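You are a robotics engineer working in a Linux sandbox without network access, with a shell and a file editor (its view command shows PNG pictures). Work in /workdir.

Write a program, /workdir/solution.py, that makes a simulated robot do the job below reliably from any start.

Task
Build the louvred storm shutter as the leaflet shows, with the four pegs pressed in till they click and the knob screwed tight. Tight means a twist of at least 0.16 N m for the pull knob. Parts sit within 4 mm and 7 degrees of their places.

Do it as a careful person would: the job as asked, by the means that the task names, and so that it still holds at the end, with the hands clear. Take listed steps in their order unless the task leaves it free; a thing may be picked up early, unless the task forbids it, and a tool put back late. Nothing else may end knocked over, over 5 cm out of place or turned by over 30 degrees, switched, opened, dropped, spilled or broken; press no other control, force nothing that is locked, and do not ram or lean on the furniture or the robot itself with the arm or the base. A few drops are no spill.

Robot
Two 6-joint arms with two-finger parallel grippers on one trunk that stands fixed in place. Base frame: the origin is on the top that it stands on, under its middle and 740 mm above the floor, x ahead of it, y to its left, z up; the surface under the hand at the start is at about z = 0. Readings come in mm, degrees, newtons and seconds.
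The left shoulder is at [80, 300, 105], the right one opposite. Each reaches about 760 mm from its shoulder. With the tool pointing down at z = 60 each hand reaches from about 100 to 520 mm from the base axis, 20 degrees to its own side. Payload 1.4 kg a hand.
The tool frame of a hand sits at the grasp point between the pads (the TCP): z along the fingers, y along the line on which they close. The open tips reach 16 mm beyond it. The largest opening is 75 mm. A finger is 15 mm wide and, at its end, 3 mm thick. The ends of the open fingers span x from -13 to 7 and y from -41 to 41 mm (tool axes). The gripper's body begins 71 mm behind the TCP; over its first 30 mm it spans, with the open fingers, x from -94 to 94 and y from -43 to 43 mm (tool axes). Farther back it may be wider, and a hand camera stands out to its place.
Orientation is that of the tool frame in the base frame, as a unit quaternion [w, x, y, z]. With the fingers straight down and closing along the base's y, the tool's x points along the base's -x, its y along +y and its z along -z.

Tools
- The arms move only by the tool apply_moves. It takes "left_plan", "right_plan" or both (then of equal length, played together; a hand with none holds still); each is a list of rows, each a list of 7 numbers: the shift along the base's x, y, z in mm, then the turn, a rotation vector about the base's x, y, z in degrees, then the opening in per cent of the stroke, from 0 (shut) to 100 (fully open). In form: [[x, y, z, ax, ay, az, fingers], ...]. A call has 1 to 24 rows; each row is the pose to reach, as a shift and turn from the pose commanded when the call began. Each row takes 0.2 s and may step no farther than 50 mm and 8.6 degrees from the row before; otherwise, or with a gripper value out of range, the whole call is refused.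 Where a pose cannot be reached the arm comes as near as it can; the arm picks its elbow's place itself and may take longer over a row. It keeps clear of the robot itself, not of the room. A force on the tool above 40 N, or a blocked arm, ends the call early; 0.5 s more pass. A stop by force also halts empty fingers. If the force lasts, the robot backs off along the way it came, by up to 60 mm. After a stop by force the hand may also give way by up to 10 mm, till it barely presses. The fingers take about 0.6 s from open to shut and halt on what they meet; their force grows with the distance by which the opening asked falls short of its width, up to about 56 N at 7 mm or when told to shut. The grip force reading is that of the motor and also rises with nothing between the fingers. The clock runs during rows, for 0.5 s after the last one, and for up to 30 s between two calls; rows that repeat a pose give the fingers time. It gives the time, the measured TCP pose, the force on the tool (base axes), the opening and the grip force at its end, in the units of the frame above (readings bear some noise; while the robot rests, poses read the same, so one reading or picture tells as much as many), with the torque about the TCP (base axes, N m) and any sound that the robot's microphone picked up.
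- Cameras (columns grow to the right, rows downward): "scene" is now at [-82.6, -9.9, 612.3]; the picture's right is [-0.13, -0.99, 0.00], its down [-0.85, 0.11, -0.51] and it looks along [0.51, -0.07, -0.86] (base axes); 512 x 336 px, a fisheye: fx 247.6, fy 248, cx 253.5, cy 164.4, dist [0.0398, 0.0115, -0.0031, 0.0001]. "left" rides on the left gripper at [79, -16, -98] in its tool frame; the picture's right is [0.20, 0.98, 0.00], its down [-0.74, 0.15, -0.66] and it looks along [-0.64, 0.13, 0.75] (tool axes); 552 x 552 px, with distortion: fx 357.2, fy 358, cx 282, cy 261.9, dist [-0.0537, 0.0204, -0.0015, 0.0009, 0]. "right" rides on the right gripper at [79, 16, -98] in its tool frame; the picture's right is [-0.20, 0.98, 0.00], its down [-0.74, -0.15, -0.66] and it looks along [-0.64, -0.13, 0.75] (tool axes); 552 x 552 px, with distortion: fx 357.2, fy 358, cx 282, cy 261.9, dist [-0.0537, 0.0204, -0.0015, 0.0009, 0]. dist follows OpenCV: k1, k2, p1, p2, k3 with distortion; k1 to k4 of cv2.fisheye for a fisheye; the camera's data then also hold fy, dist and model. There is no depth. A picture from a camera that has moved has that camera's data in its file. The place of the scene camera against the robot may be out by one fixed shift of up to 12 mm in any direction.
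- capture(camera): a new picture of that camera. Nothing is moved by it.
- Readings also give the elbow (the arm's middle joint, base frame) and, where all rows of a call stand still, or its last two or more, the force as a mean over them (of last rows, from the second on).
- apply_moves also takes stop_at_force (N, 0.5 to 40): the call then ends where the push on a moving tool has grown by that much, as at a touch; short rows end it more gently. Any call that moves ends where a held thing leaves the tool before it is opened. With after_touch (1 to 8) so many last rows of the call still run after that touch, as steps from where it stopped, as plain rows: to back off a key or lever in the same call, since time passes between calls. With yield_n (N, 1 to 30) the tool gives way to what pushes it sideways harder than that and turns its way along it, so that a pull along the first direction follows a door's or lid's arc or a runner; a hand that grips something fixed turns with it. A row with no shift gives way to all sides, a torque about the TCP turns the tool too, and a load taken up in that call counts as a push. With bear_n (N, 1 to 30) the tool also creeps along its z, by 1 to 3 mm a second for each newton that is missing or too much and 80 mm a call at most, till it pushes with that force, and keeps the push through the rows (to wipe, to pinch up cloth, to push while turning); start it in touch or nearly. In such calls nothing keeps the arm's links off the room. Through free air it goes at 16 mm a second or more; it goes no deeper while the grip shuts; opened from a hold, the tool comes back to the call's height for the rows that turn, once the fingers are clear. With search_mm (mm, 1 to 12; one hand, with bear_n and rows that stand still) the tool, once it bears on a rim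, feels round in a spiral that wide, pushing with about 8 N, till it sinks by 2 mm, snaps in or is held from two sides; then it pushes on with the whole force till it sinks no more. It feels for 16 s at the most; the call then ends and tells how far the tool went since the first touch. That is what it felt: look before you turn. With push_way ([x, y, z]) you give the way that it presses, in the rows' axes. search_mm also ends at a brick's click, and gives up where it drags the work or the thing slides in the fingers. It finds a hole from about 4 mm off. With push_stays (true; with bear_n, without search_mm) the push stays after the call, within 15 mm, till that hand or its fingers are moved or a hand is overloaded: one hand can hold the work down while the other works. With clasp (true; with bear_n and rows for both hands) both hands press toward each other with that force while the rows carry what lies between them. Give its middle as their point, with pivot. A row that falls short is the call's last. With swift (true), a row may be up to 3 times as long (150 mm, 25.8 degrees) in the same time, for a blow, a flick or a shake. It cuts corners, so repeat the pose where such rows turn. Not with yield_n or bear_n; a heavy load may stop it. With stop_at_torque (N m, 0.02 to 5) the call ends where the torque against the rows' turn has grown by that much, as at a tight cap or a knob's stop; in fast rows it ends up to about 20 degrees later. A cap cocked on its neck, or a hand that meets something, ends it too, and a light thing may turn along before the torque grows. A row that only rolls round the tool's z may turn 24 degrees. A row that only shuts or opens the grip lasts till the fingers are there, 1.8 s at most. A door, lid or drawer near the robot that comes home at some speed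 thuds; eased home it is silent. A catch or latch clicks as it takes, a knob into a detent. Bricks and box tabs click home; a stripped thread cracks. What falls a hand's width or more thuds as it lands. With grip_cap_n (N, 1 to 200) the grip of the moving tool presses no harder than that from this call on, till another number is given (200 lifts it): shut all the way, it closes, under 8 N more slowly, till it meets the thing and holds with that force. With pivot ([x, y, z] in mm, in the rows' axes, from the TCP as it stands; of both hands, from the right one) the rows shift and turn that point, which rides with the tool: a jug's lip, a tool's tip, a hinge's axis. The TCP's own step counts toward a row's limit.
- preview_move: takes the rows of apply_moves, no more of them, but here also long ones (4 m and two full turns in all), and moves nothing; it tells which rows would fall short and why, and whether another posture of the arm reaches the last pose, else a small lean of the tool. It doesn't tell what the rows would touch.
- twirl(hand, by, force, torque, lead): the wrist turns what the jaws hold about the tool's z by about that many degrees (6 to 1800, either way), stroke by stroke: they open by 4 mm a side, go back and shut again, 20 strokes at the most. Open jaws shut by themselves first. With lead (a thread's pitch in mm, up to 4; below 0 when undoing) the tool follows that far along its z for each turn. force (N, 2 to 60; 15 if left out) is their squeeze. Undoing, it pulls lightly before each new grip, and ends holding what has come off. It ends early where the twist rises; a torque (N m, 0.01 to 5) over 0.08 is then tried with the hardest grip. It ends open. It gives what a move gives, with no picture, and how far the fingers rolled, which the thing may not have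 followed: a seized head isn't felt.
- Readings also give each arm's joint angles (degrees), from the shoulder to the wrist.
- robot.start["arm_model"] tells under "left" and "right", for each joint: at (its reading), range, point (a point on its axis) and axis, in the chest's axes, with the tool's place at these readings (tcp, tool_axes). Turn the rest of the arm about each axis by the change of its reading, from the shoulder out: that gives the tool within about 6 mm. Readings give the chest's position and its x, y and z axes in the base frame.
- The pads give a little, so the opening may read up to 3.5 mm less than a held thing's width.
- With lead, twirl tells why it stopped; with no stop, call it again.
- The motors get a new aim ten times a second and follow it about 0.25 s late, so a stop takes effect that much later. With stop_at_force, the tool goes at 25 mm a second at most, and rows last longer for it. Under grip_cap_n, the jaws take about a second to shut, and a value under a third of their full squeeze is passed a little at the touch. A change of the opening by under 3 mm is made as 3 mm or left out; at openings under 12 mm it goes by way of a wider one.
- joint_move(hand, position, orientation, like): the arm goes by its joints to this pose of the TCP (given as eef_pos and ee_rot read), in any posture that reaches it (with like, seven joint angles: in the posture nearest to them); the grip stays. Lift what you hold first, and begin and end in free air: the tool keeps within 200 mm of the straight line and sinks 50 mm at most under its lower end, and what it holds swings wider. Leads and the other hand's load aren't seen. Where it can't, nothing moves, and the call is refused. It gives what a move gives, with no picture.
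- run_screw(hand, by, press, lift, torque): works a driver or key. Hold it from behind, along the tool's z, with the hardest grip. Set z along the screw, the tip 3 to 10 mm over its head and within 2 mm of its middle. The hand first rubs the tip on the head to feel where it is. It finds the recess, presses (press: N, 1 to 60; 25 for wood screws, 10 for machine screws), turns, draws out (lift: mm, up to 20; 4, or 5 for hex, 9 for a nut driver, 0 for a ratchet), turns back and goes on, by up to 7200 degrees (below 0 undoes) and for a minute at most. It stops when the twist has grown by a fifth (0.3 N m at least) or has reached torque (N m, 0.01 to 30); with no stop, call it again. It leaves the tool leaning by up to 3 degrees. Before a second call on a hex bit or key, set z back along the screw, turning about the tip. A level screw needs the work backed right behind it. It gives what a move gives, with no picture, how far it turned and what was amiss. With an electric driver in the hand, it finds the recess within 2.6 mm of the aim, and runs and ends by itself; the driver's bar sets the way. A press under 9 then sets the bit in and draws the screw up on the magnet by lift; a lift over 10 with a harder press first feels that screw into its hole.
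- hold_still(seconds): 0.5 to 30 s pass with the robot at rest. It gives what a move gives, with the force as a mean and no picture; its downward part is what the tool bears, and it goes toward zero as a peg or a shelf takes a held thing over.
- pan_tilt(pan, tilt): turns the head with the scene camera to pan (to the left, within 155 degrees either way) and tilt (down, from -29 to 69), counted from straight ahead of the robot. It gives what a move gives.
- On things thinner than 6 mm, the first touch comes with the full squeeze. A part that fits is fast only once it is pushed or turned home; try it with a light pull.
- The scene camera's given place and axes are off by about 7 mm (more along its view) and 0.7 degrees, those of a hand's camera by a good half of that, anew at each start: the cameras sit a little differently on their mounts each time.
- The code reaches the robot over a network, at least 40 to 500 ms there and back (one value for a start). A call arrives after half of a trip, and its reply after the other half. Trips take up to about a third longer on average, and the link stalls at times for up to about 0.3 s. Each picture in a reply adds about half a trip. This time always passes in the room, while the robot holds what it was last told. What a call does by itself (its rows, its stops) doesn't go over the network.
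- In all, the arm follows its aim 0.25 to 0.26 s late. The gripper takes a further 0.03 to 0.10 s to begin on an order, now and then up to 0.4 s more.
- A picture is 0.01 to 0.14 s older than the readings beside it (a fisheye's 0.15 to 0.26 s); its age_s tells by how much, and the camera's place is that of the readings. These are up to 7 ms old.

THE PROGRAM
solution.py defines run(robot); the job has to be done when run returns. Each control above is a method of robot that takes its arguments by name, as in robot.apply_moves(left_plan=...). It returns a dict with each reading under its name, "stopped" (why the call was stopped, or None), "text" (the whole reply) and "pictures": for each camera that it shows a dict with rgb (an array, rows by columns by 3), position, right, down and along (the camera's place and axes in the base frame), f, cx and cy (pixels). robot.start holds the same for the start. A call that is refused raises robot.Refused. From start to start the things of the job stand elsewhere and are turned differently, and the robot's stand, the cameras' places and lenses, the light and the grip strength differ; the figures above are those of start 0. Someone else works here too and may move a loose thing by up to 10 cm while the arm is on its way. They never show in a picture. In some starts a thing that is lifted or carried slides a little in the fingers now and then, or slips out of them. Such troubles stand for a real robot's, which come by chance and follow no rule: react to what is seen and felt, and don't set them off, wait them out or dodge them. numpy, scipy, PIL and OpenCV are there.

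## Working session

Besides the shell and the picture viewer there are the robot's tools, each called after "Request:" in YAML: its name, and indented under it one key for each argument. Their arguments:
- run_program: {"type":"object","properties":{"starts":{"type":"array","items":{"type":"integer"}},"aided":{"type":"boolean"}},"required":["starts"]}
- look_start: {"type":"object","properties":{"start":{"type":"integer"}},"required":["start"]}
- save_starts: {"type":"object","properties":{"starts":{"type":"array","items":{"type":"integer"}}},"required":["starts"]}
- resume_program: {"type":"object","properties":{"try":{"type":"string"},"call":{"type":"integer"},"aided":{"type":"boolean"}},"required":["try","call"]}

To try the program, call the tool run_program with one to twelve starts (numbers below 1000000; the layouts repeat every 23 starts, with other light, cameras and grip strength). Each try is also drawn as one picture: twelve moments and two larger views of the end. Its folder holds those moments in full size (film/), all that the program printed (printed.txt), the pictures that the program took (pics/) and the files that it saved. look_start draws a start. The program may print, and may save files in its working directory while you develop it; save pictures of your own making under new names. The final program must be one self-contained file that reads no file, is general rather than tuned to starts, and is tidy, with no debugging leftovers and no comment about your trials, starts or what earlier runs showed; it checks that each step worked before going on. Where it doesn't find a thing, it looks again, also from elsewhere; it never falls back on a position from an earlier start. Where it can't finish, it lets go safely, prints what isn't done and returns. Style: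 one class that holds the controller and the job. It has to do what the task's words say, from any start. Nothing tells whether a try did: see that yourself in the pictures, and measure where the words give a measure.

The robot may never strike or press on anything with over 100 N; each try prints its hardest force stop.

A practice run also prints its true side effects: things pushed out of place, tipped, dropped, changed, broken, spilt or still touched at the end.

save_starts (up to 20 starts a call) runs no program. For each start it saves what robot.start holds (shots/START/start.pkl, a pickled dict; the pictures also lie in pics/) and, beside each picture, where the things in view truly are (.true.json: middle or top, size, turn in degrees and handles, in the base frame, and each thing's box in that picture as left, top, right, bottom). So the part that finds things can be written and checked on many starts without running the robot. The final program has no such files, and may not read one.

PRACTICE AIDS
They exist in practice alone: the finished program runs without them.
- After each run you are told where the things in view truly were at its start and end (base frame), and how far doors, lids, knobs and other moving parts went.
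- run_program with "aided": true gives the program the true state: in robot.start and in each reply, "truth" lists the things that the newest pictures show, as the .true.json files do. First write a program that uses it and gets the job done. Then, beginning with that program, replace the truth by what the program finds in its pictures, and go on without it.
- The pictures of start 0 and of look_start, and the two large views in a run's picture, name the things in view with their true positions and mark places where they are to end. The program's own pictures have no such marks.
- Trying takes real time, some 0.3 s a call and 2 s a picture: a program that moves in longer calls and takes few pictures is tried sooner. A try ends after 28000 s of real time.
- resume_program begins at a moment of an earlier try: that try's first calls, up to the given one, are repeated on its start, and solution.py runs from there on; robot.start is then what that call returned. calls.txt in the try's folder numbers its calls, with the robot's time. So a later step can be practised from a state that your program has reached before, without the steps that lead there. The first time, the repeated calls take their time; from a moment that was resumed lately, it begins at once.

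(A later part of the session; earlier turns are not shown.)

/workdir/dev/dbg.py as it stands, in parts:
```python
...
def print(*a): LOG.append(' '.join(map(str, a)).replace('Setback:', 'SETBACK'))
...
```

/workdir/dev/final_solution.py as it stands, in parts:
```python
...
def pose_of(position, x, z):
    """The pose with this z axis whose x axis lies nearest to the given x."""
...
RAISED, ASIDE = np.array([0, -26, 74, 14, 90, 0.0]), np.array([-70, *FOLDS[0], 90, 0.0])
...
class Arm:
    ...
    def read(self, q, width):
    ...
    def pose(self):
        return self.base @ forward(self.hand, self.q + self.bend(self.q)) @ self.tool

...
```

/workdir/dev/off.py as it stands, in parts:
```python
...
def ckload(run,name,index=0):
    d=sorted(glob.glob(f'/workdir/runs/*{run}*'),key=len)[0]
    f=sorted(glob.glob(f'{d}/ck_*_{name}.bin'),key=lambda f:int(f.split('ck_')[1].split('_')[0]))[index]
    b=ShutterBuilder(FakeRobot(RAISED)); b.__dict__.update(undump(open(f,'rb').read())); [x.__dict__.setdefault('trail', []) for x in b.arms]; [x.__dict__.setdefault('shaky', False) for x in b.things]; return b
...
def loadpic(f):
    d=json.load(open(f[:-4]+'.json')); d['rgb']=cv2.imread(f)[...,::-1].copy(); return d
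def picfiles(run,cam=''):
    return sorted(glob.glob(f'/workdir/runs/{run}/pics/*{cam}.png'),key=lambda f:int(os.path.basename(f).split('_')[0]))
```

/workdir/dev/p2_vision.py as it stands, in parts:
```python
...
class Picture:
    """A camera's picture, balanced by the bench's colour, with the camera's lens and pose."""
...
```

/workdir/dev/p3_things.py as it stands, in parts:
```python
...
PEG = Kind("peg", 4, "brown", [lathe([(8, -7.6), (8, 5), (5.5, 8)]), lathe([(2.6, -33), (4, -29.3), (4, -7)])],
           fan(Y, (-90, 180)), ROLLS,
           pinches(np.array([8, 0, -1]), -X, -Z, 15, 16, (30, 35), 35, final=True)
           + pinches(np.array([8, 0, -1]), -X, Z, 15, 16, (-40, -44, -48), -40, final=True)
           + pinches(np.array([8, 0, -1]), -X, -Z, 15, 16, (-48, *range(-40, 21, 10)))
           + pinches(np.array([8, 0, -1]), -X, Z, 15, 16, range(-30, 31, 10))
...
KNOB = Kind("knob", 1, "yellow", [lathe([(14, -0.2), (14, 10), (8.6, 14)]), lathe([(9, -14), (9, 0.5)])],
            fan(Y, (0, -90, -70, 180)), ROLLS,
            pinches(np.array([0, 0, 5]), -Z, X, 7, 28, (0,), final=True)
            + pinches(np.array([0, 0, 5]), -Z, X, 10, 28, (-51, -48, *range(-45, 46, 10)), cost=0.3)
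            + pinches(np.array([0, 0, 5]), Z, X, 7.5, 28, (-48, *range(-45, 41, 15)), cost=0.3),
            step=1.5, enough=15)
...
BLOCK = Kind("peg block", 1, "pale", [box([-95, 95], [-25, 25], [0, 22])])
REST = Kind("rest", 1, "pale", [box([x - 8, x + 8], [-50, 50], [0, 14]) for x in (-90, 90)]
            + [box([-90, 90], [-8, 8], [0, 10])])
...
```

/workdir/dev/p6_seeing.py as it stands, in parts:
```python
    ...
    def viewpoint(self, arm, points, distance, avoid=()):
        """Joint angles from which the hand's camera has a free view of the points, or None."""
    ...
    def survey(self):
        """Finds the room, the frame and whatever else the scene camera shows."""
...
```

```bash
cd /workdir/runs; for d in *; do if [ -f $d/calls.txt ]; then echo "$(tail -1 $d/calls.txt) $d"; fi; done | sort -k2 -n -r | head -12; ls -la --time-style=full-iso 058_start150 | sort -k7 | tail -22; ls 058_start150/pics | wc -l; du -sh 058_start150; free -g; nproc
```

```text
2150 3669.3 s apply_moves 045_start99
1747 3067.9 s apply_moves 048_start126
1580 2932.3 s capture 056_start136
2929 2926.1 s apply_moves 036_start55
1924 2777.8 s apply_moves 055_start137
1967 2753.8 s apply_moves 058_start146
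3135 2751.6 s apply_moves 052_start121
1751 2715.7 s apply_moves 058_start155
1788 2678.6 s apply_moves 041_start91
2336 2616.4 s apply_moves 052_start123
2032 2607.4 s apply_moves 045_start101
1488 2596.0 s apply_moves 048_start112
-rw-r--r--   1 agent agent   72337 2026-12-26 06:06:34.855359349 +0000 d150.jpg
-rw-r--r--   1 agent agent   25834 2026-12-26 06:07:11.453002222 +0000 ck_882_peg3.bin
-rw-r--r--   1 agent agent   63704 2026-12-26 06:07:13.162824902 +0000 d151.jpg
-rw-r--r--   1 agent agent   83028 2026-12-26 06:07:17.296976552 +0000 d152.jpg
-rw-r--r--   1 agent agent   64190 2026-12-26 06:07:18.647114521 +0000 d153.jpg
-rw-r--r--   1 agent agent   64508 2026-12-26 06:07:21.785313925 +0000 d154.jpg
-rw-r--r--   1 agent agent   62519 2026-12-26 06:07:39.849476140 +0000 d155.jpg
-rw-r--r--   1 agent agent   74725 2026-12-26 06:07:42.276904339 +0000 d156.jpg
-rw-r--r--   1 agent agent   74851 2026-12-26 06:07:43.325000791 +0000 d157.jpg
-rw-r--r--   1 agent agent   75015 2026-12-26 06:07:44.625585703 +0000 d158.jpg
-rw-r--r--   1 agent agent   75586 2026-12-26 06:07:54.466245333 +0000 d159.jpg
-rw-r--r--   1 agent agent   75191 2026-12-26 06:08:19.424999170 +0000 d160.jpg
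-rw-r--r--   1 agent agent   75354 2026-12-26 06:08:24.562407842 +0000 d161.jpg
-rw-r--r--   1 agent agent   77148 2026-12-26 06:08:42.884998116 +0000 d162.jpg
-rw-r--r--   1 agent agent   95539 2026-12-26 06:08:44.524998043 +0000 d163.jpg
-rw-r--r--   1 agent agent   94328 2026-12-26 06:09:02.559647717 +0000 d164.jpg
-rw-r--r--   1 agent agent   26068 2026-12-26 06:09:04.316997154 +0000 ck_1002_peg4.bin
-rw-r--r--   1 agent agent   94468 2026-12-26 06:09:06.300997065 +0000 d165.jpg
-rw-r--r--   1 agent agent   72804 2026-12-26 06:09:07.662284409 +0000 d166.jpg
drwxr-xr-x   2 agent agent   16384 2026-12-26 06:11:22.912990930 +0000 pics
drwxr-xr-x   2 agent agent    4096 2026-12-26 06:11:56.704989412 +0000 film
drwxr-xr-x   4 agent agent    4096 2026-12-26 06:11:57.716989367 +0000 .
340
85M	058_start150
               total        used        free      shared  buff/cache   available
Mem:               3           0           2           0           0           3
Swap:              0           0           0
2
```

View /workdir/runs/058_start150/film.png

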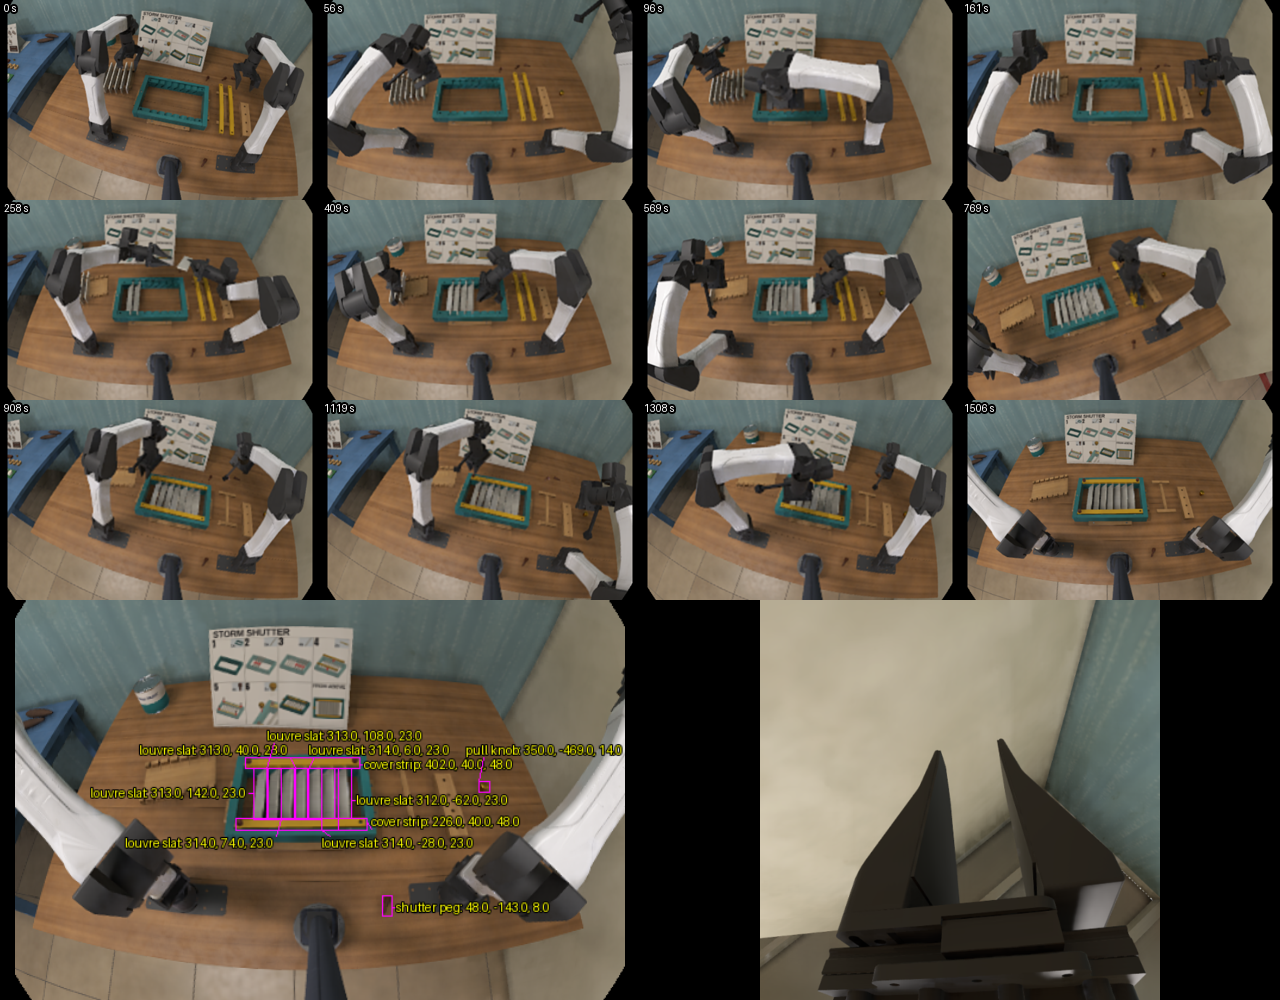

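```bash
cd /workdir/dev; ls -t ../runs/058_start150/pics | head -6; sed -n 275,330p p5_motion.py; sed -n 1,175p p6_seeing.py; ls -la --time-style=full-iso ../runs/058_start1*/log.txt ../runs/058_start1*/d001.jpg
```

```text
000_left.json
000_left.png
000_right.json
000_right.png
000_scene.json
000_scene.png
        body = tool_balls(arm.hand, 30, np.eye(4))
        body = body[body[:, 2] < -50]
        height = (tools[..., 2, :3] @ body[:, :3].T + tools[..., 2, 3:] - body[:, 3]).min(-1)
        slack = np.where((height > 0) & (tools[..., 2, 2] < 0), joint_room(q), 0)
        return np.where(slack > 4, 15 / np.maximum(slack, 1) + (q[..., 5] / 150) ** 2, np.inf)

    def effort(self, arm, room, T, aways, width):
        """How awkward it is to work at the tool pose T and to leave by these shifts; inf where it cannot be done."""
        tools = np.array([shift(away) @ T for away in (np.zeros(3), *aways)])
        awkward = self.ease(arm, tools).max()
        if awkward == math.inf:
            return math.inf
        postures = arm.joints(tools, rough=True)
        clearance = min(room.clearance(q, width) for q in postures)
        balls = np.vstack([tool_balls(arm.hand, width, forward(arm.hand, q)) for q in postures])
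        guarded = (self.guard.distances(balls[:, :3]) - balls[:, 3]).min()
        if clearance < -2:
            return math.inf
        if guarded < 20 or postures[:, 2].max() > 130:
            inward = shift(12 * unit((arm_base(arm.hand) - T[:3, 3]) * [1, 1, 0])) @ tools[1::-1]
            balks = self.balks_at(arm, [postures[-1], *postures, *arm.joints(inward, rough=True)], width)
            if balks[:-2].any():
                return math.inf
            awkward += 4 * balks[-2:].any()
        awkward += 2 / (1 + clearance) if clearance > 0 else 2 - 3 * clearance
        return awkward + max(12 - guarded, 0) / 4 + sum(6 * math.exp(-length(postures[0] - q) / 20) for q in arm.barred)

    # ------------------------------------------------------------ measuring with the hands' cameras

    def gripper(self, arm):
        key = arm.hand, round(arm.width)
        if key not in self.grippers:
            self.grippers[key] = Shape("dark", gripper_solids(*key), 2.0)
        return self.grippers[key]

    def photograph(self, arm):
        data = self.robot.capture(camera=arm.hand)["pictures"][arm.hand]
        picture = Picture(data, arm.pose() @ arm.mount, self.balances.get(arm.hand))
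        self.balances[arm.hand] = picture.balance
        return picture

    def find_mount(self, arm, picture):
        """Places the camera on its gripper by the fingers' outline, the camera's place being the better known."""
        mount = picture.pose = nominal_mount(arm.hand)
        lever = carried(-mount[:3, 3])
        doubt = lever @ spread(mount, 4, 0.3) @ lever.T
        starts = np.vstack([np.zeros(3), 6 * np.eye(3), -6 * np.eye(3)])
        fits = [picture.fit(self.gripper(arm), np.eye(4), doubt, reach=30, start=shift(s)) for s in starts]
        best = max(fits, key=lambda fit: fit.count)
        best = picture.fit(self.gripper(arm), np.eye(4), doubt, reach=6, start=best.pose)
        arm.mount = inverse(best.pose) @ mount
        picture.pose = arm.pose() @ arm.mount
        return best.count > 80

    def screens(self, picture, thing):
        """The shapes and poses of whatever may hide a part of the thing."""
        eye, near = picture.pose[:3, 3], []
        sight = unit(thing.pose[:3, 3] - eye)
        for each in self.things:
            to = each.pose[:3, 3] - eye
            counts = each.shape not in (TRUNK, WALL, HOLDER, REST) and (each.sure or each.shape is not BLOCK)
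            if counts and each is not thing and length(cross(to, sight)) < each.shape.radius + thing.shape.radius:
                near.append((each.shape, each.pose))
        return near + [(self.gripper(arm), arm.pose()) for arm in self.arms]

    def best_fit(self, picture, thing, doubt, tries=16, start=None):
        """Fits the thing from its pose or a start and, while that is poor, from others that the doubt allows."""
        others, scale = self.screens(picture, thing), [1, 1, 1] + [thing.shape.radius / 80] * 3
        mm = math.sqrt(np.linalg.eigvalsh(doubt * np.outer(scale, scale))[-1])
        pixels = mm * picture.K[0, 0] / length(thing.pose[:3, 3] - picture.pose[:3, 3])
        reach = min(max(2.5 * pixels, 7.0), 30.0)
        fit = picture.fit(thing.shape, thing.pose, doubt, others, reach if start is None else 6, start)
        for _ in range(min(int(pixels / 1.5), tries)):
            if fit.share > 0.8 and fit.count > thing.shape.enough:
                break
            start = nudged(thing.pose, self.random.multivariate_normal(np.zeros(6), doubt))
            fit = max(fit, picture.fit(thing.shape, thing.pose, doubt, others, reach, start), key=Fit.worth)
        return fit

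    def slid_fit(self, picture, thing, fit, doubt, span, least):
        """Slides a long part up to span along itself, for a fit whose ends and share reach the least values."""
        others, best = self.screens(picture, thing), fit
        for mm in sorted(range(-span, span + 1, 3) if fit.amiss > 4 else (-18, -9, 9, 18), key=abs):
            slid = picture.fit(thing.shape, thing.pose, doubt, others, 5.9, fit.pose @ shift(X * mm))
            by_ends = slid.ends > max(fit.ends + 0.2, least[0]) and slid.share > least[1]
            by_all = slid.share > max(fit.share + 0.12, 0.88) and slid.ends > max(fit.ends + 0.1, 0.3)
            if (by_ends or by_all and slid.amiss < 2) and slid.worth() > best.worth():
                best = slid
            if best.ends > 0.8:
                break
        return best

    def measure(self, arm, picture, thing, doubt, share=0.55, start=None):
        """Fits the thing in a hand's picture, and divides the correction between it and the arm's errors.

        doubt is the covariance of the thing's own pose. Gives the fit, or None if the thing is not there.
        """
        slopes = arm.slopes(thing.pose[:3, 3]) * (thing is not arm.load)
        total, holders = slopes @ arm.doubt @ slopes.T + doubt, [each for each in self.arms if each.load is thing]
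        fit = self.best_fit(picture, thing, total, start=start)
        if thing.shape in (SLAT, STRIP) and thing not in self.seated() and fit.ends < 0.6 and fit.share > 0.3:
            along = np.append(fit.pose[:3, 0], np.zeros(3))
            slack, span = np.outer(along, along) * 25 ** 2, 15 if holders and thing is not arm.load else 57
            slid = self.slid_fit(picture, thing, fit, total + slack, span, (0.65, 0.8) if holders else (0.4, 0))
            if slid is not fit:
                fit, doubt, total = slid, doubt + slack, total + slack
        if fit.share < share or fit.count < thing.shape.enough / (2 if thing is arm.load else 1):
            return None
        seen = inverse(picture.pose) @ fit.pose
        for _ in range(2):
            pull = np.linalg.solve(total, gap(thing.pose, picture.pose @ seen))
            if thing is not self.frame:
                thing.pose, thing.sure, thing.real = nudged(thing.pose, doubt @ pull), True, True
            for holder in holders:
                holder.hold = inverse(holder.pose()) @ thing.pose
            arm.correct(-arm.doubt @ slopes.T @ pull)
            picture.pose = arm.pose() @ arm.mount
        gain = fit.evidence @ np.linalg.inv(np.eye(6) + total @ fit.evidence)
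        arm.doubt -= arm.doubt @ slopes.T @ gain @ slopes @ arm.doubt
        arm.doubt = (arm.doubt + arm.doubt.T) / 2
        return fit

    def see_frame(self, arm, picture, share=0.55):
        return self.measure(arm, picture, self.frame, spread(self.frame.pose, 0.15, 0.04), share)

    def see_load(self, arm, picture):
        """Measures how the load sits in the fingers, between whose pads it can slide and turn."""
        for loose, share in ((1, 0.72), (4, 0.75), (1, 0.55), (4, 0.6)):
            if share == 0.55 and not arm.load.shape.round:
                self.find_swivel(arm, picture)
            doubt = arm.play_in_grip(arm.load.pose, 2 * loose, [0.6 * loose ** 2, 2 * loose])
            if self.measure(arm, picture, arm.load, doubt, share):
                return True
        return False

    def find_swivel(self, arm, picture):
        """Takes note if a long load has plainly swung round between the pads."""
        part, pads = arm.load, arm.pose() @ shift(PAD)
        others = self.screens(picture, part)
        fit = max((picture.fit(part.shape, pose, arm.play_in_grip(pose, 6, [2, 5]), others, 20)
                   for pose in pads @ fan(Y, range(-60, 61, 4)) @ inverse(pads) @ part.pose), key=Fit.worth)
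        if fit.share > 0.85 and fit.ends > 0.7 and fit.count > 50:
            part.pose, arm.hold = fit.pose, inverse(arm.pose()) @ fit.pose

    def viewpoint(self, arm, points, distance, avoid=()):
        """Joint angles from which the hand's camera has a free view of the points, or None."""
        point = points.mean(0)
        camera = combined([shift(-Z * distance * far) for far in (0.7, 1.0, 1.3, 1.7)], fan(X, (-20, 0, 20)),
                          turn(Y * 20) @ shift(-arm.mount[:3, 3]))
        tools = combined(shift(point), fan(Z, range(0, 360, 30)), fan(Y, (-5, -20, -35, -50, -65)), DOWN,
                         fan(Z, range(0, 360, 45)), camera)
        postures, cameras = arm.joints(tools, rough=True), tools @ arm.mount
        sights, local = point - cameras[:, :3, 3], (points - cameras[:, None, :3, 3]) @ cameras[:, :3, :3]
        far, outside = np.linalg.norm(sights, axis=1), np.abs(local[..., :2] / local[..., 2:] + [0, 0.35]) - [0.65, 0.3]
        costs = 4 * np.abs(far / distance - 1) + 4 * sights[:, 2] / far + np.linalg.norm(postures - arm.q, axis=1) / 100
        costs += 10 * np.maximum(outside, 0).max((1, 2)) + 4 * np.abs(local[..., 0] / local[..., 2]).min(1)
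        for used in avoid:
            costs += 3 * np.exp(-np.linalg.norm(postures - used, axis=1) / 50)
        usable, room = np.flatnonzero(joint_room(postures) > 8), self.room(arm)
        big = [thing for thing in self.things if thing.shape in (LEAFLET, TRUNK, FRAME)]
        for n in usable[np.argsort(costs[usable])][:200]:
            if (all(thing.shape.hit(thing.pose, point - sights[n], sights[n:n + 1] / far[n])[0][0] > far[n] - 3
                    for thing in big) and room.clearance(postures[n], arm.width, arm.cargo()) > 35):
                return postures[n]
        return None

    def calibrate(self, arm):
        """Learns the camera's mount and the arm's errors from several views of the frame."""
        used, good, mounted = [], 0, False
        for distance in (300, 230, 260, 200, 330, 280, 240):
            goal = self.viewpoint(arm, self.frame.pose[None, :3, 3] + RAIL_TOP * Z, distance, used)
            if goal is None:
                continue
            used.append(goal)
            self.travel(arm, goal)
            picture = self.photograph(arm)
            mounted = mounted or self.find_mount(arm, picture)
            good += mounted and self.see_frame(arm, picture, max(0.8 - 0.05 * self.attempt, 0.5)) is not None
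            if good == 3:
                return
        raise Setback(f"the {arm.hand} camera does not make out the frame")

    # ------------------------------------------------------------ finding things

    def all_of(self, kind):
        return [thing for thing in self.things if thing.shape is kind]

    def seated(self):
        return [seat.part for seat in self.seats]

    def loose(self, kind):
        """The known parts of a kind that are neither in their seats nor in a hand."""
        taken = self.seated() + [arm.load for arm in self.arms]
        return [part for part in self.all_of(kind) if part not in taken]

    def forget(self, part):
        self.things.remove(part)
        self.mirages.append(part)

    def lose(self, part):
        """Forgets a part that has to be found again before any other of its kind is used."""
-rw-r--r-- 1 agent agent 49460 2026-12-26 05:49:51.006840495 +0000 ../runs/058_start142/d001.jpg
-rw-r--r-- 1 agent agent 46876 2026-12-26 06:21:55.313650453 +0000 ../runs/058_start142/log.txt
-rw-r--r-- 1 agent agent 54320 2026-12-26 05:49:50.966893505 +0000 ../runs/058_start143/d001.jpg
-rw-r--r-- 1 agent agent 42623 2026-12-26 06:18:57.558996146 +0000 ../runs/058_start143/log.txt
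-rw-r--r-- 1 agent agent 54208 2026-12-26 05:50:09.849048102 +0000 ../runs/058_start144/d001.jpg
-rw-r--r-- 1 agent agent 61328 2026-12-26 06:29:56.066158199 +0000 ../runs/058_start144/log.txt
-rw-r--r-- 1 agent agent 51048 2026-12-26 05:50:17.954926537 +0000 ../runs/058_start145/d001.jpg
-rw-r--r-- 1 agent agent 39186 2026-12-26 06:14:09.539791030 +0000 ../runs/058_start145/log.txt
-rw-r--r-- 1 agent agent 49123 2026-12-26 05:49:45.766217291 +0000 ../runs/058_start146/d001.jpg
-rw-r--r-- 1 agent agent 46905 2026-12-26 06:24:57.597669915 +0000 ../runs/058_start146/log.txt
-rw-r--r-- 1 agent agent 50729 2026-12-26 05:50:15.221394674 +0000 ../runs/058_start148/d001.jpg
-rw-r--r-- 1 agent agent 46167 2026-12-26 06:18:47.486961307 +0000 ../runs/058_start148/log.txt
-rw-r--r-- 1 agent agent 51195 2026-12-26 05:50:00.326124379 +0000 ../runs/058_start150/d001.jpg
-rw-r--r-- 1 agent agent 49586 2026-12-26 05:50:18.716572885 +0000 ../runs/058_start151/d001.jpg
-rw-r--r-- 1 agent agent 46559 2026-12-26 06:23:37.538389363 +0000 ../runs/058_start151/log.txt
-rw-r--r-- 1 agent agent 55302 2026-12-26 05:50:12.652441378 +0000 ../runs/058_start152/d001.jpg
-rw-r--r-- 1 agent agent 39741 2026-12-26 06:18:57.260201794 +0000 ../runs/058_start152/log.txt
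-rw-r--r-- 1 agent agent 57770 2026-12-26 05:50:18.365047719 +0000 ../runs/058_start153/d001.jpg
-rw-r--r-- 1 agent agent 44669 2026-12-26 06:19:47.991549124 +0000 ../runs/058_start153/log.txt
-rw-r--r-- 1 agent agent 51045 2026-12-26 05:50:09.000700215 +0000 ../runs/058_start154/d001.jpg
-rw-r--r-- 1 agent agent 35511 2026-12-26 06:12:47.555456090 +0000 ../runs/058_start154/log.txt
-rw-r--r-- 1 agent agent 55840 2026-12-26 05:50:13.541694496 +0000 ../runs/058_start155/d001.jpg
-rw-r--r-- 1 agent agent 49811 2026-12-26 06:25:18.545951295 +0000 ../runs/058_start155/log.txt
```

```bash
cd /workdir/dev; cat > t150.py <<'E'
exec(open('off.py').read())
import resource
b=ckload('058_start150','peg4',0)
print([(getattr(t.shape,'name','?'),t.pose[:3,3].round().tolist(),t.sure) for t in b.things if t.shape in (PEG,KNOB,BLOCK,REST)], b.lost)
f=picfiles('058_start150','scene')[-1]; print(f)
d=loadpic(f)
p=Picture(d,pose_of(d['position'],d['right'],d['along']))
b.overview=lambda: p
def face(points,distance):
    for arm in b.arms:
        t=time.time(); g=b.viewpoint(arm,points,distance,arm.views[-2:]); print('viewpoint',g,time.time()-t, resource.getrusage(0).ru_maxrss/1024)
    return None
b.face=face
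for a in b.arms: a.q=np.append(-55,RAISED[1:])
print('rss',resource.getrusage(0).ru_maxrss/1024)
t=time.time(); b.survey(); print(time.time()-t,'rss',resource.getrusage(0).ru_maxrss/1024)
print([(getattr(t.shape,'name','?'),t.pose[:3,3].round().tolist(),t.sure) for t in b.things if t.shape in (PEG,KNOB,BLOCK,REST)], b.lost)
E
timeout 300 python t150.py
```

```text
[('knob', [368.0, -468.0, 14.0], False), ('peg', [412.0, 178.0, 61.0], True), ('peg block', [308.0, -344.0, 0.0], True), ('rest', [353.0, -233.0, -0.0], True), ('peg', [416.0, -94.0, 60.0], True), ('peg', [234.0, 176.0, 61.0], True)] set()
/workdir/runs/058_start150/pics/1074_scene.png
rss 119.86328125
viewpoint [ 49.7   44.86  64.17  37.72  47.32 104.42] 0.009545326232910156 737.27734375
viewpoint [-64.15 -14.55 115.16  77.59  45.04  22.98] 0.008191585540771484 737.27734375
viewpoint [41.78 40.59 60.94 42.25 54.51 96.2 ] 0.00978708267211914 737.27734375
viewpoint [ -5.92 -27.21 118.63  55.79  70.33  70.54] 0.009484052658081055 737.27734375
4.029133319854736 rss 737.27734375
[('knob', [368.0, -468.0, 14.0], False), ('peg', [412.0, 178.0, 61.0], True), ('peg', [416.0, -94.0, 60.0], True), ('peg', [234.0, 176.0, 61.0], True), ('peg', [70.0, -146.0, 8.0], False), ('peg block', [308.0, -344.0, 0.0], True), ('rest', [353.0, -233.0, -0.0], True)] set()
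```

```bash
cd /workdir/dev; cat p2_vision.py; cat p1_geom.py | sed -n 1,200p
```

```text
# ---------------------------------------------------------------- shapes and their fit to pictures

SHADES = {"brown": ["brown", "dark brown"], "yellow": ["yellow", "bright yellow"]}


def box(x, y, z):
    return np.array(list(itertools.product(x, y, z)), float)


def prism(outline, x):
    return np.array([[a, y, z] for a in x for y, z in outline], float)


def lathe(profile, centre=(0, 0), sides=20):
    """The corners of a body turned about z; profile lists (radius, z)."""
    a = np.linspace(0, 2 * np.pi, sides, endpoint=False)
    grow = 2 / (1 + math.cos(math.pi / sides))
    return np.array([[centre[0] + r * grow * math.cos(t), centre[1] + r * grow * math.sin(t), z]
                     for r, z in profile for t in a])


class Shape:
    """A rigid thing of one colour: convex solids, their edges as points, and the rims of its holes."""

    def __init__(self, colour, solids, step=3.0, holes=(), enough=25):
        self.colour, self.solids, self.corners, self.enough = colour, solids, np.vstack(solids), enough
        self.radius = np.linalg.norm(self.corners, axis=1).max()
        self.boxes = np.array([[corners.min(0), corners.max(0)] for corners in solids])
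        faces, samples = [], []
        for corners in solids:
            hull = ConvexHull(corners)
            faces.append(np.unique(hull.equations.round(5), axis=0))
            for i, j in itertools.product(range(len(hull.simplices)), range(3)):
                k = hull.neighbors[i, j]
                n1, n2 = hull.equations[i, :3], hull.equations[k, :3]
                if k > i and n1 @ n2 < 0.999:
                    a, b = corners[np.delete(hull.simplices[i], j)]
                    count = max(1, round(length(b - a) / step))
                    samples += [[a + (b - a) * (n + 0.5) / count, unit(b - a), n1, n2] for n in range(count)]
        most = max(map(len, faces))
        self.planes = np.array([np.vstack([f] + [f[:1]] * (most - len(f))) for f in faces], np.float32)
        rims = []
        for centre, radius, up in holes:
            for t in np.linspace(0, 2 * np.pi, 16, endpoint=False):
                out = np.array([math.cos(t), math.sin(t), 0.0])
                rims.append([centre + radius * out, cross(Z, out), up * Z, -out])
        self.points, self.tangents, self.left, self.right = np.array(samples + rims).transpose(1, 0, 2)
        self.rim = np.arange(len(self.points)) >= len(samples)

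    def hit(self, T, origin, rays, margin=0.0):
        """For each ray: how far it goes till it meets the shape at pose T, and the normal there."""
        normals = self.planes[..., :3] @ T[:3, :3].T.astype(np.float32)
        outside = (self.planes[..., :3] @ apply(inverse(T), origin) + self.planes[..., 3] - margin).astype(np.float32)
        slope = np.einsum("sfk,mk->sfm", normals, rays.astype(np.float32), optimize=True)
        slope[np.abs(slope) < 1e-7] = 1e-7
        reach = -outside[..., None] / slope
        entry = np.where(slope < 0, reach, -np.inf)
        near, far = entry.max(1), np.where(slope > 0, reach, np.inf).min(1)
        near[(near > far) | (near < 0)] = np.inf
        solid, each = near.argmin(0), np.arange(len(rays))
        return near[solid, each], normals[solid, entry[solid, :, each].argmax(1)]

    def footprint(self, T, cell):
        """A filter for maps seen from above that answers to the shape at T, and to nothing round it."""
        half = int(np.linalg.norm(apply(T, self.corners)[:, :2], axis=1).max() / cell) + 8
        inside = np.zeros((2 * half + 1, 2 * half + 1), np.uint8)
        for solid in self.solids:
            outline = np.round((apply(T, solid)[:, 1::-1] / cell + half) * 16).astype(np.int32)
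            cv2.fillConvexPoly(inside, cv2.convexHull(outline), 1, shift=4)
        ring = cv2.dilate(inside, np.ones((13, 13))) - cv2.dilate(inside, np.ones((7, 7)))
        return (inside / inside.sum() - ring / ring.sum()).astype(np.float32)


class Picture:
    """A camera's picture, balanced by the bench's colour, with the camera's lens and pose."""

    def __init__(self, data, pose, balance=None):
        self.pose, self.fisheye = pose, data["model"] == "fisheye"
        self.K = np.array([[data["f"], 0, data["cx"]], [0, data["fy"], data["cy"]], [0, 0, 1.0]])
        self.dist = np.asarray(data["dist"], float)
        self.rgb = cv2.GaussianBlur(data["rgb"].astype(np.float32), (0, 0), 0.6)
        self.size = np.array(self.rgb.shape[1::-1])
        log = np.log(self.rgb + 4)
        red, blue = log[..., 0] - log[..., 1], log[..., 2] - log[..., 1]
        if balance is None:
            bench = (red > 0.15) & (red < 0.55) & (blue < -0.25) & (blue > -0.75)
            balance = (0, 0, 4.7)
            if bench.any():
                balance = np.median(red[bench]) - 0.3, np.median(blue[bench]) + 0.39, np.median(log[bench, 1])
        self.balance, self.wood = balance, unit(np.exp([0.3 + balance[0], 0, balance[1] - 0.39]))
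        self.red, self.blue, self.light = red - balance[0], blue - balance[1], log[..., 1]
        self.masks = {}

    def mask(self, colour):
        """How surely each pixel has this colour, from 0 to 1."""
        if colour not in self.masks:
            def over(value, threshold, width):
                return np.clip((value - threshold) / width + 0.5, 0, 1)
            red, blue = self.red, self.blue
            if colour == "teal":
                mask = over(-red, 0.36, 0.3)
            elif colour == "yellow":
                mask = over(-blue, 0.72, 0.25)
            elif colour == "bright yellow":
                mask = self.mask("yellow") * over(self.light - self.balance[2], -0.1, 1.0)
            elif colour in ("brown", "dark brown"):
                mask = over(red + 0.77 * blue, 0.075, 0.09) * over(red, 0.14, 0.1)
                if self.fisheye or colour == "dark brown":
                    dark = over(self.balance[2] - self.light, 1.0, 0.3)
                    mask = np.maximum(mask, dark * over(red, 0.3, 0.12) * over(blue, -0.75, 0.2))
            elif colour == "wood":
                mask = over(-np.abs(red - 0.27), -0.17, 0.06) * over(-np.abs(blue + 0.4), -0.16, 0.06)
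            elif colour == "pale":
                wood = self.mask("wood")
                usual = cv2.blur(self.light * wood, (101, 101)) / (cv2.blur(wood, (101, 101)) + 1e-4)
                mask = over(self.light - usual - 2 * (red - 0.3), 0.22, 0.35) * wood
            elif colour == "bright":
                mask = self.mask("white") * over(self.light - cv2.blur(self.light, (9, 9)), 0.1, 0.25)
            elif colour == "white":
                mask = over(blue, -0.27, 0.14) * over(red, -0.16, 0.15) * over(-red, -0.2, 0.12)
            else:
                mask = over(-self.light, -4.55, 0.3) * over(blue, -0.3, 0.15) * over(red, -0.25, 0.15)
            self.masks[colour] = mask.astype(np.float32)
        return self.masks[colour]

    def project(self, points):
        """Pixels of points given in the base frame; far outside the picture for what it cannot show."""
        p = apply(inverse(self.pose), points)
        ahead = np.maximum(p[..., 2], 1e-3)
        x, y = p[..., 0] / ahead, p[..., 1] / ahead
        r2, k = x * x + y * y + 1e-12, self.dist
        if self.fisheye:
            t = np.arctan(np.sqrt(r2))
            scale = t * (1 + k[0] * t ** 2 + k[1] * t ** 4 + k[2] * t ** 6 + k[3] * t ** 8) / np.sqrt(r2)
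            x, y = x * scale, y * scale
        else:
            r2 = np.minimum(r2, 2.0)
            scale = 1 + k[0] * r2 + k[1] * r2 ** 2 + k[4] * r2 ** 3
            near = r2 < 2.0
            x, y = (x * scale + near * (2 * k[2] * x * y + k[3] * (r2 + 2 * x * x)),
                    y * scale + near * (2 * k[3] * x * y + k[2] * (r2 + 2 * y * y)))
        return np.stack([self.K[0, 0] * x + self.K[0, 2], self.K[1, 1] * y + self.K[1, 2]], -1)

    def shows(self, pixels, border=3):
        return ((pixels >= border) & (pixels <= self.size - 1 - border)).all(-1)

    def sample(self, image, pixels):
        pixels = np.clip(pixels, -9, 9999).astype(np.float32)
        return cv2.remap(image, pixels[..., 0], pixels[..., 1], cv2.INTER_LINEAR, borderMode=cv2.BORDER_REPLICATE)

    def hidden(self, points, others, slack=1.0, margin=0.0):
        """Which points lie behind one of the others, a list of (shape, pose), grown by the margin."""
        eye = self.pose[:3, 3]
        depth = np.linalg.norm(points - eye, axis=1)
        covered = np.zeros(len(points), bool)
        for shape, T in others if len(points) else ():
            covered |= shape.hit(T, eye, (points - eye) / depth[:, None], margin)[0] < depth - slack
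        return covered

    def edges(self, shape, T, others):
        """The edge points of the shape at T that can be seen: their indices and sides.

        The side is 1 or -1 for a point of the outline (which way the shape lies), and 0 for a crease.
        """
        eye = self.pose[:3, 3]
        points = apply(T, shape.points)
        depth = np.linalg.norm(points - eye, axis=1)
        sight = (points - eye) / depth[:, None]
        own = sight @ T[:3, :3]
        facing1, facing2 = (own * shape.left).sum(1), (own * shape.right).sum(1)
        sharp = (shape.left * shape.right).sum(1) < 0.6
        wanted = np.where(shape.rim, facing1 < -0.25, (facing1 * facing2 < 0) | (sharp & (facing1 < 0)))
        across = cross(sight, shape.tangents @ T[:3, :3].T)
        sine = np.linalg.norm(across, axis=1)
        index = np.flatnonzero(wanted & (sine > 0.15) & self.shows(self.project(points)))
        if not len(index):
            return index, index
        depth, points = depth[index], points[index]
        probes = sight[index] + np.array([-2.2, -0.4, 0.4, 2.2])[:, None, None] * (
            across[index] / sine[index, None] / self.K[0, 0])
        far, normal = shape.hit(T, eye, probes.reshape(-1, 3))
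        far, normal = far.reshape(4, -1), normal.reshape(4, -1, 3)
        met = np.isfinite(far)
        seen = (far[1:3] > depth - 2.5).any(0) & (far[1:3] > depth - 6).all(0) & met[1:3].any(0)
        outline = (met[0] == met[1]) & (met[2] == met[3]) & (met[1] != met[2])
        far = np.minimum(far, 1e5)
        crease = met.all(0) & ((normal[1] * normal[2]).sum(1) < 0.7) & (
            (normal[0] * normal[1]).sum(1) > 0.9) & ((normal[2] * normal[3]).sum(1) > 0.9)
        seen &= outline | (crease & (shape.colour != "dark")) | shape.rim[index]
        for other, U in others:
            near = other.hit(U, eye, probes[[0, 3]].reshape(-1, 3))[0].reshape(2, -1)
            seen &= (near > depth - 1.5).all(0)
            if other.colour == shape.colour:
                outline &= np.isinf(near).all(0)
        side = np.where(outline, np.where(met[2], 1, -1), 0)
        return index[seen], side[seen]

    def seek_edges(self, colour, pixels, across, side, reach):
        """Looks along each normal for the edge; gives its offset in pixels and how clear it is."""
        pitch = 0.5 if reach < 8 else 1.0
        wing = round(2 / pitch)
        offsets = np.arange(-round(reach / pitch) - wing - 1, round(reach / pitch) + wing + 2) * pitch
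        line = pixels[:, None] + offsets[:, None] * across[:, None]
        along = across[:, None, ::-1] * [1, -1]
        rgb = sum(self.sample(self.rgb, line + along * k) for k in (-1.2, 0, 1.2)) / 3
        if colour == "brown":  # by hue rather than by brightness, which shadows change as much
            rgb = 4 * rgb - 3.45 * (rgb @ self.wood)[..., None] * self.wood
        slope, belongs = np.linalg.norm(rgb[:, wing + 1:1 - wing] - rgb[:, wing - 1:-wing - 1], axis=2) / (2 * pitch), 0
        for shade in SHADES.get(colour, [colour]):
            member = sum(self.sample(self.mask(shade), line + along * k) for k in (-1.2, 0, 1.2)) / 3
            before, after = member[:, :-2 * wing], member[:, 2 * wing:]
            outline, crease = side[:, None] * (after - before), 0.7 * np.maximum(before, after)
            belongs = np.maximum(belongs, np.where(side[:, None], outline, crease))
        if reach < 6 and colour == "white":
            belongs = np.maximum(belongs, 0.4 * np.minimum(before, after))
        peak = (slope[:, 1:-1] >= slope[:, :-2]) & (slope[:, 1:-1] > slope[:, 2:])
        offsets = offsets[wing + 1:-wing - 1]
        clear = (belongs * slope ** 2 / (slope ** 2 + 30))[:, 1:-1] * peak
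        clear *= self.shows(line[:, wing + 1:-wing - 1], 1)
        best, each = (clear * np.exp(-0.5 * (offsets / reach) ** 2)).argmax(1), np.arange(len(pixels))
        a, b, c = (slope[each, best + k] for k in range(3))
        vertex = np.clip(0.5 * (a - c) / np.minimum(a - 2 * b + c, -1e-6), -0.5, 0.5)
        return offsets[best] + vertex * pitch, clear[each, best]

    def normals(self, points, tangents):
        """Pixels of edge points and the edges' normals in the picture."""
        pixels = self.project(points)
        run = self.project(points + 0.2 * tangents) - pixels
        run /= np.linalg.norm(run, axis=1, keepdims=True) + 1e-9
        return pixels, run[:, ::-1] * [-1, 1]

    def fit(self, shape, guess, doubt, others=(), reach=12.0, start=None):
        """Moves the shape onto the picture's edges; doubt is the covariance of the guess (see spread)."""
        T, trust = guess if start is None else start, np.linalg.inv(doubt)
        result = Fit(guess, np.zeros((6, 6)), np.zeros(1, bool), np.zeros(1, bool))
        reaches = [reach * 0.6 ** n for n in range(9) if reach * 0.6 ** n > 3] + [3.0, 2.0]
        seen_at = None
        for reach in reaches:
            if seen_at is None or np.abs(self.project(apply(T, shape.points[index])) - seen_at).max() > 2:
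                index, side = self.edges(shape, T, others)
                if len(index) < 6:
                    return result
                seen_at = self.project(apply(T, shape.points[index]))
            use = (side != 0) | (reach < 6) | ((side != 0).sum() < 12)
            local, tangents = shape.points[index[use]], shape.tangents[index[use]] @ T[:3, :3].T
            pixels, across = self.normals(apply(T, local), tangents)
            offset, clear = self.seek_edges(shape.colour, pixels, across, side[use], reach)
            found = pixels + across * offset[:, None]
            for scale in (0.5, 0.3, 0.2):
                points = apply(T, local)
                pixels = self.project(points)
                miss = ((found - pixels) * across).sum(1)
                rate = np.column_stack([((self.project(points + 0.1 * e) - pixels) * across).sum(1) * 10
                                        for e in np.eye(3)])
                J = np.hstack([rate, np.radians(cross(points - T[:3, 3], rate))])
                sigma = max(0.5, reach * scale)
                weight = clear * (clear > 0.12) / (1 + (miss / sigma) ** 2) ** 2 / sigma ** 2
                weight /= 2 + len(miss) / 60
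                evidence = J.T @ (J * weight[:, None])
                T = nudged(T, np.linalg.solve(evidence + trust, J.T @ (weight * miss) + trust @ gap(T, guess)))
        good = (clear > 0.12) & (np.abs(miss) < max(1.2, 0.6 * np.median(np.linalg.norm(rate, axis=1))))
        result = Fit(T, evidence, good, np.abs(shape.tangents[index[use], 0]) < 0.7)
        result.marks = pixels, found, good, index[use], across
        return result


class Fit:
    """A fitted pose, the inverse covariance that the picture lends it, and the edge points that agree.

    ends is their share among the edges that cross the shape's x axis, and so place a long part lengthwise;
    amiss counts the points of those edges that do not agree.
    """

    def __init__(self, pose, evidence, good, crosswise):
        self.pose, self.evidence, self.count, self.share = pose, evidence, good.sum(), good.mean()
        self.ends, self.amiss = good[crosswise].sum() / max(crosswise.sum(), 8), (~good[crosswise]).sum()

    def worth(self):
        return self.count * self.share
"""Builds the louvred storm shutter: seven slats, two cover strips, four pegs and the pull knob."""
import contextlib
import itertools
import math
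import re

import cv2
import numpy as np
from scipy.sparse.csgraph import dijkstra
from scipy.spatial import ConvexHull
from scipy.spatial.distance import cdist
from scipy.spatial.transform import Rotation

# ---------------------------------------------------------------- poses (4 x 4; mm and degrees)

X, Y, Z = np.eye(3)


def unit(v):
    return np.asarray(v, float) / np.linalg.norm(v)


def turn(rotvec):
    T = np.eye(4)
    T[:3, :3] = cv2.Rodrigues(np.radians(np.asarray(rotvec, float)))[0]
    return T


def shift(v):
    T = np.eye(4)
    T[:3, 3] = v
    return T


def fan(axis, angles):
    return np.array([turn(axis * degrees) for degrees in angles])


def combined(*factors):
    """All products of one pose out of each factor."""
    T = np.eye(4)[None]
    for factor in factors:
        T = (T[:, None] @ np.reshape(factor, (-1, 4, 4))).reshape(-1, 4, 4)
    return T


def random_turns(count, random):
    T = np.tile(np.eye(4), (count, 1, 1))
    T[:, :3, :3] = Rotation.random(count, random).as_matrix()
    return T


def cross(a, b):
    return a[..., [1, 2, 0]] * b[..., [2, 0, 1]] - a[..., [2, 0, 1]] * b[..., [1, 2, 0]]


def pose_of(position, x, z):
    """The pose with this z axis whose x axis lies nearest to the given x."""
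    z = unit(z)
    y = unit(cross(z, np.asarray(x, float)))
    T = shift(position)
    T[:3, :3] = np.column_stack([cross(y, z), y, z])
    return T


def inverse(T):
    I = np.eye(4)
    I[:3, :3] = T[:3, :3].T
    I[:3, 3] = -T[:3, :3].T @ T[:3, 3]
    return I


def apply(T, points):
    return np.asarray(points, float) @ T[:3, :3].T + T[:3, 3]


def nudged(T, step):
    """T shifted by step[:3] and turned about its origin by step[3:], both in the outer axes."""
    N = T.copy()
    N[:3, :3] = turn(step[3:])[:3, :3] @ T[:3, :3]
    N[:3, 3] += step[:3]
    return N


def gap(T, goal):
    """The step that nudges T onto goal."""
    rotvec = Rotation.from_matrix(goal[:3, :3] @ T[:3, :3].T).as_rotvec(degrees=True)
    return np.concatenate([goal[:3, 3] - T[:3, 3], rotvec])


def carried(offset):
    """Turns a step about one point into the same step about the point that lies offset from it."""
    A = np.eye(6)
    A[:3, 3:] = np.radians(cross(np.eye(3), offset)).T
    return A


def spread(T, mm, degrees):
    """The covariance of a step, from its spreads along and about the axes of T."""
    R = np.kron(np.eye(2), T[:3, :3])
    return R @ np.diag(np.concatenate([np.broadcast_to(mm, 3), np.broadcast_to(degrees, 3)]) ** 2.0) @ R.T


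def length(v):
    return float(np.linalg.norm(v))


def angle(a, b):
    return math.degrees(math.acos(max(-1.0, min(1.0, float(unit(a) @ unit(b))))))


# ---------------------------------------------------------------- the arms

HANDS = ("left", "right")
SIDE = {"left": 1.0, "right": -1.0}
LIMITS = np.array([[-148, 173], [-88, 118], [2, 175], [-88, 88], [2, 178], [-118, 118]], float)
UPPER_ARM, FOREARM, WRIST_LINK, SHOULDER_OUT, ELBOW_STRAIGHT = 264.0, 252.25, 74.0, 20.0, 13.76
WRIST_IN_TOOL = np.array([-44.0, 0.0, -166.3])
DOWN = turn([0, 180, 0])
FOLDS = (-40, 115, 65), (-45, 108, 78)
RAISED, ASIDE = np.array([0, -26, 74, 14, 90, 0.0]), np.array([-70, *FOLDS[0], 90, 0.0])


def arm_base(hand):
    return np.array([60.0, 300.0 * SIDE[hand], 105.0])


def arm_chain(hand, q):
    """For six joint angles: the tool's pose, a point on each joint's axis, and the axes."""
    s = SIDE[hand]
    azimuth = math.radians(-s * q[0])
    out = np.array([math.cos(azimuth), math.sin(azimuth), 0.0])
    across = np.array([-out[1], out[0], 0.0])

    def rising(degrees):
        return out * math.cos(math.radians(degrees)) + Z * math.sin(math.radians(degrees))

    pitch = 90 - q[1] - q[2] - q[3]
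    shoulder = arm_base(hand) + SHOULDER_OUT * out
    elbow = shoulder + UPPER_ARM * rising(90 - q[1])
    wrist = elbow + FOREARM * rising(90 + ELBOW_STRAIGHT - q[1] - q[2])
    centre = wrist + WRIST_LINK * rising(pitch)
    swing = rising(pitch + 90)
    T = np.eye(4)
    T[:3, :3] = np.column_stack([-swing, across, rising(pitch)])
    T = turn(swing * s * (q[4] - 90)) @ T @ turn(Z * -s * q[5])
    T[:3, 3] = centre - T[:3, :3] @ WRIST_IN_TOOL
    points = np.array([arm_base(hand), shoulder, elbow, wrist, centre, centre])
    return T, points, np.array([-s * Z, across, across, across, s * swing, -s * T[:3, 2]])


def forward(hand, q):
    return arm_chain(hand, q)[0]


def jacobian(hand, q):
    """The tool's step (see gap) for one degree of each joint."""
    T, points, axes = arm_chain(hand, q)
    return np.vstack([np.radians(cross(axes, T[:3, 3] - points)).T, axes.T])


def joints_for(hand, T):
    """The joint angles for a tool pose, or for each of an array of them; NaN beyond the arm's length."""
    s = SIDE[hand]
    wx, wy, wz = np.moveaxis(T[..., :3, :3] @ WRIST_IN_TOOL + T[..., :3, 3] - arm_base(hand), -1, 0)
    azimuth = np.arctan2(wy, wx)
    ahead, left, up = (np.moveaxis(T[..., row, :3], -1, 0) for row in range(3))
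    out, across = ahead * np.cos(azimuth) + left * np.sin(azimuth), left * np.cos(azimuth) - ahead * np.sin(azimuth)
    pitch = np.arctan2(up[2], out[2])
    pitch = pitch - 2 * np.pi * (pitch > np.pi / 2)
    swing = up * np.cos(pitch) - out * np.sin(pitch)
    x = np.hypot(wx, wy) - SHOULDER_OUT - WRIST_LINK * np.cos(pitch)
    z = wz - WRIST_LINK * np.sin(pitch)
    cosine = (x * x + z * z - UPPER_ARM ** 2 - FOREARM ** 2) / (2 * UPPER_ARM * FOREARM)
    bend = np.arccos(np.where(np.abs(cosine) > 1, np.nan, cosine))
    rise = np.arctan2(z, x) + np.arctan2(FOREARM * np.sin(bend), UPPER_ARM + FOREARM * cosine)
    q = np.stack([-s * azimuth, -rise, bend, rise - bend - pitch, s * np.arcsin(np.clip(across[2], -1, 1)),
                  -s * np.arctan2(swing[1], -swing[0])], -1)
    return np.degrees(q) + [0, 90, ELBOW_STRAIGHT, -ELBOW_STRAIGHT, 90, 0]


def joint_room(q):
    """Degrees to the nearest joint limit, or to an arm so straight or so folded that it is hard to steer."""
    leans = np.radians(np.cumsum(q[..., 1:4], -1) - [0, ELBOW_STRAIGHT, 0])
    wrist_out = SHOULDER_OUT + np.sin(leans) @ [UPPER_ARM, FOREARM, WRIST_LINK]
    room = np.minimum(q - LIMITS[:, 0], LIMITS[:, 1] - q).min(-1)
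    return np.fmax(np.minimum(room, np.minimum((q[..., 2] - 16) / 2, (wrist_out - 45) / 3)), -90.0)


def cheapest_path(costs, checked_cost, patience):
    """The nodes that lead from node 0 to node 1, or None; each edge's cost is checked only when it is needed."""
    known = set()
    for _ in range(patience):
        before = dijkstra(costs, indices=0, return_predecessors=True)[1]
        if before[1] < 0:
            break
        path = [1]
        while path[0]:
            path.insert(0, int(before[path[0]]))
        fresh = [edge for edge in zip(path, path[1:]) if edge not in known]
```

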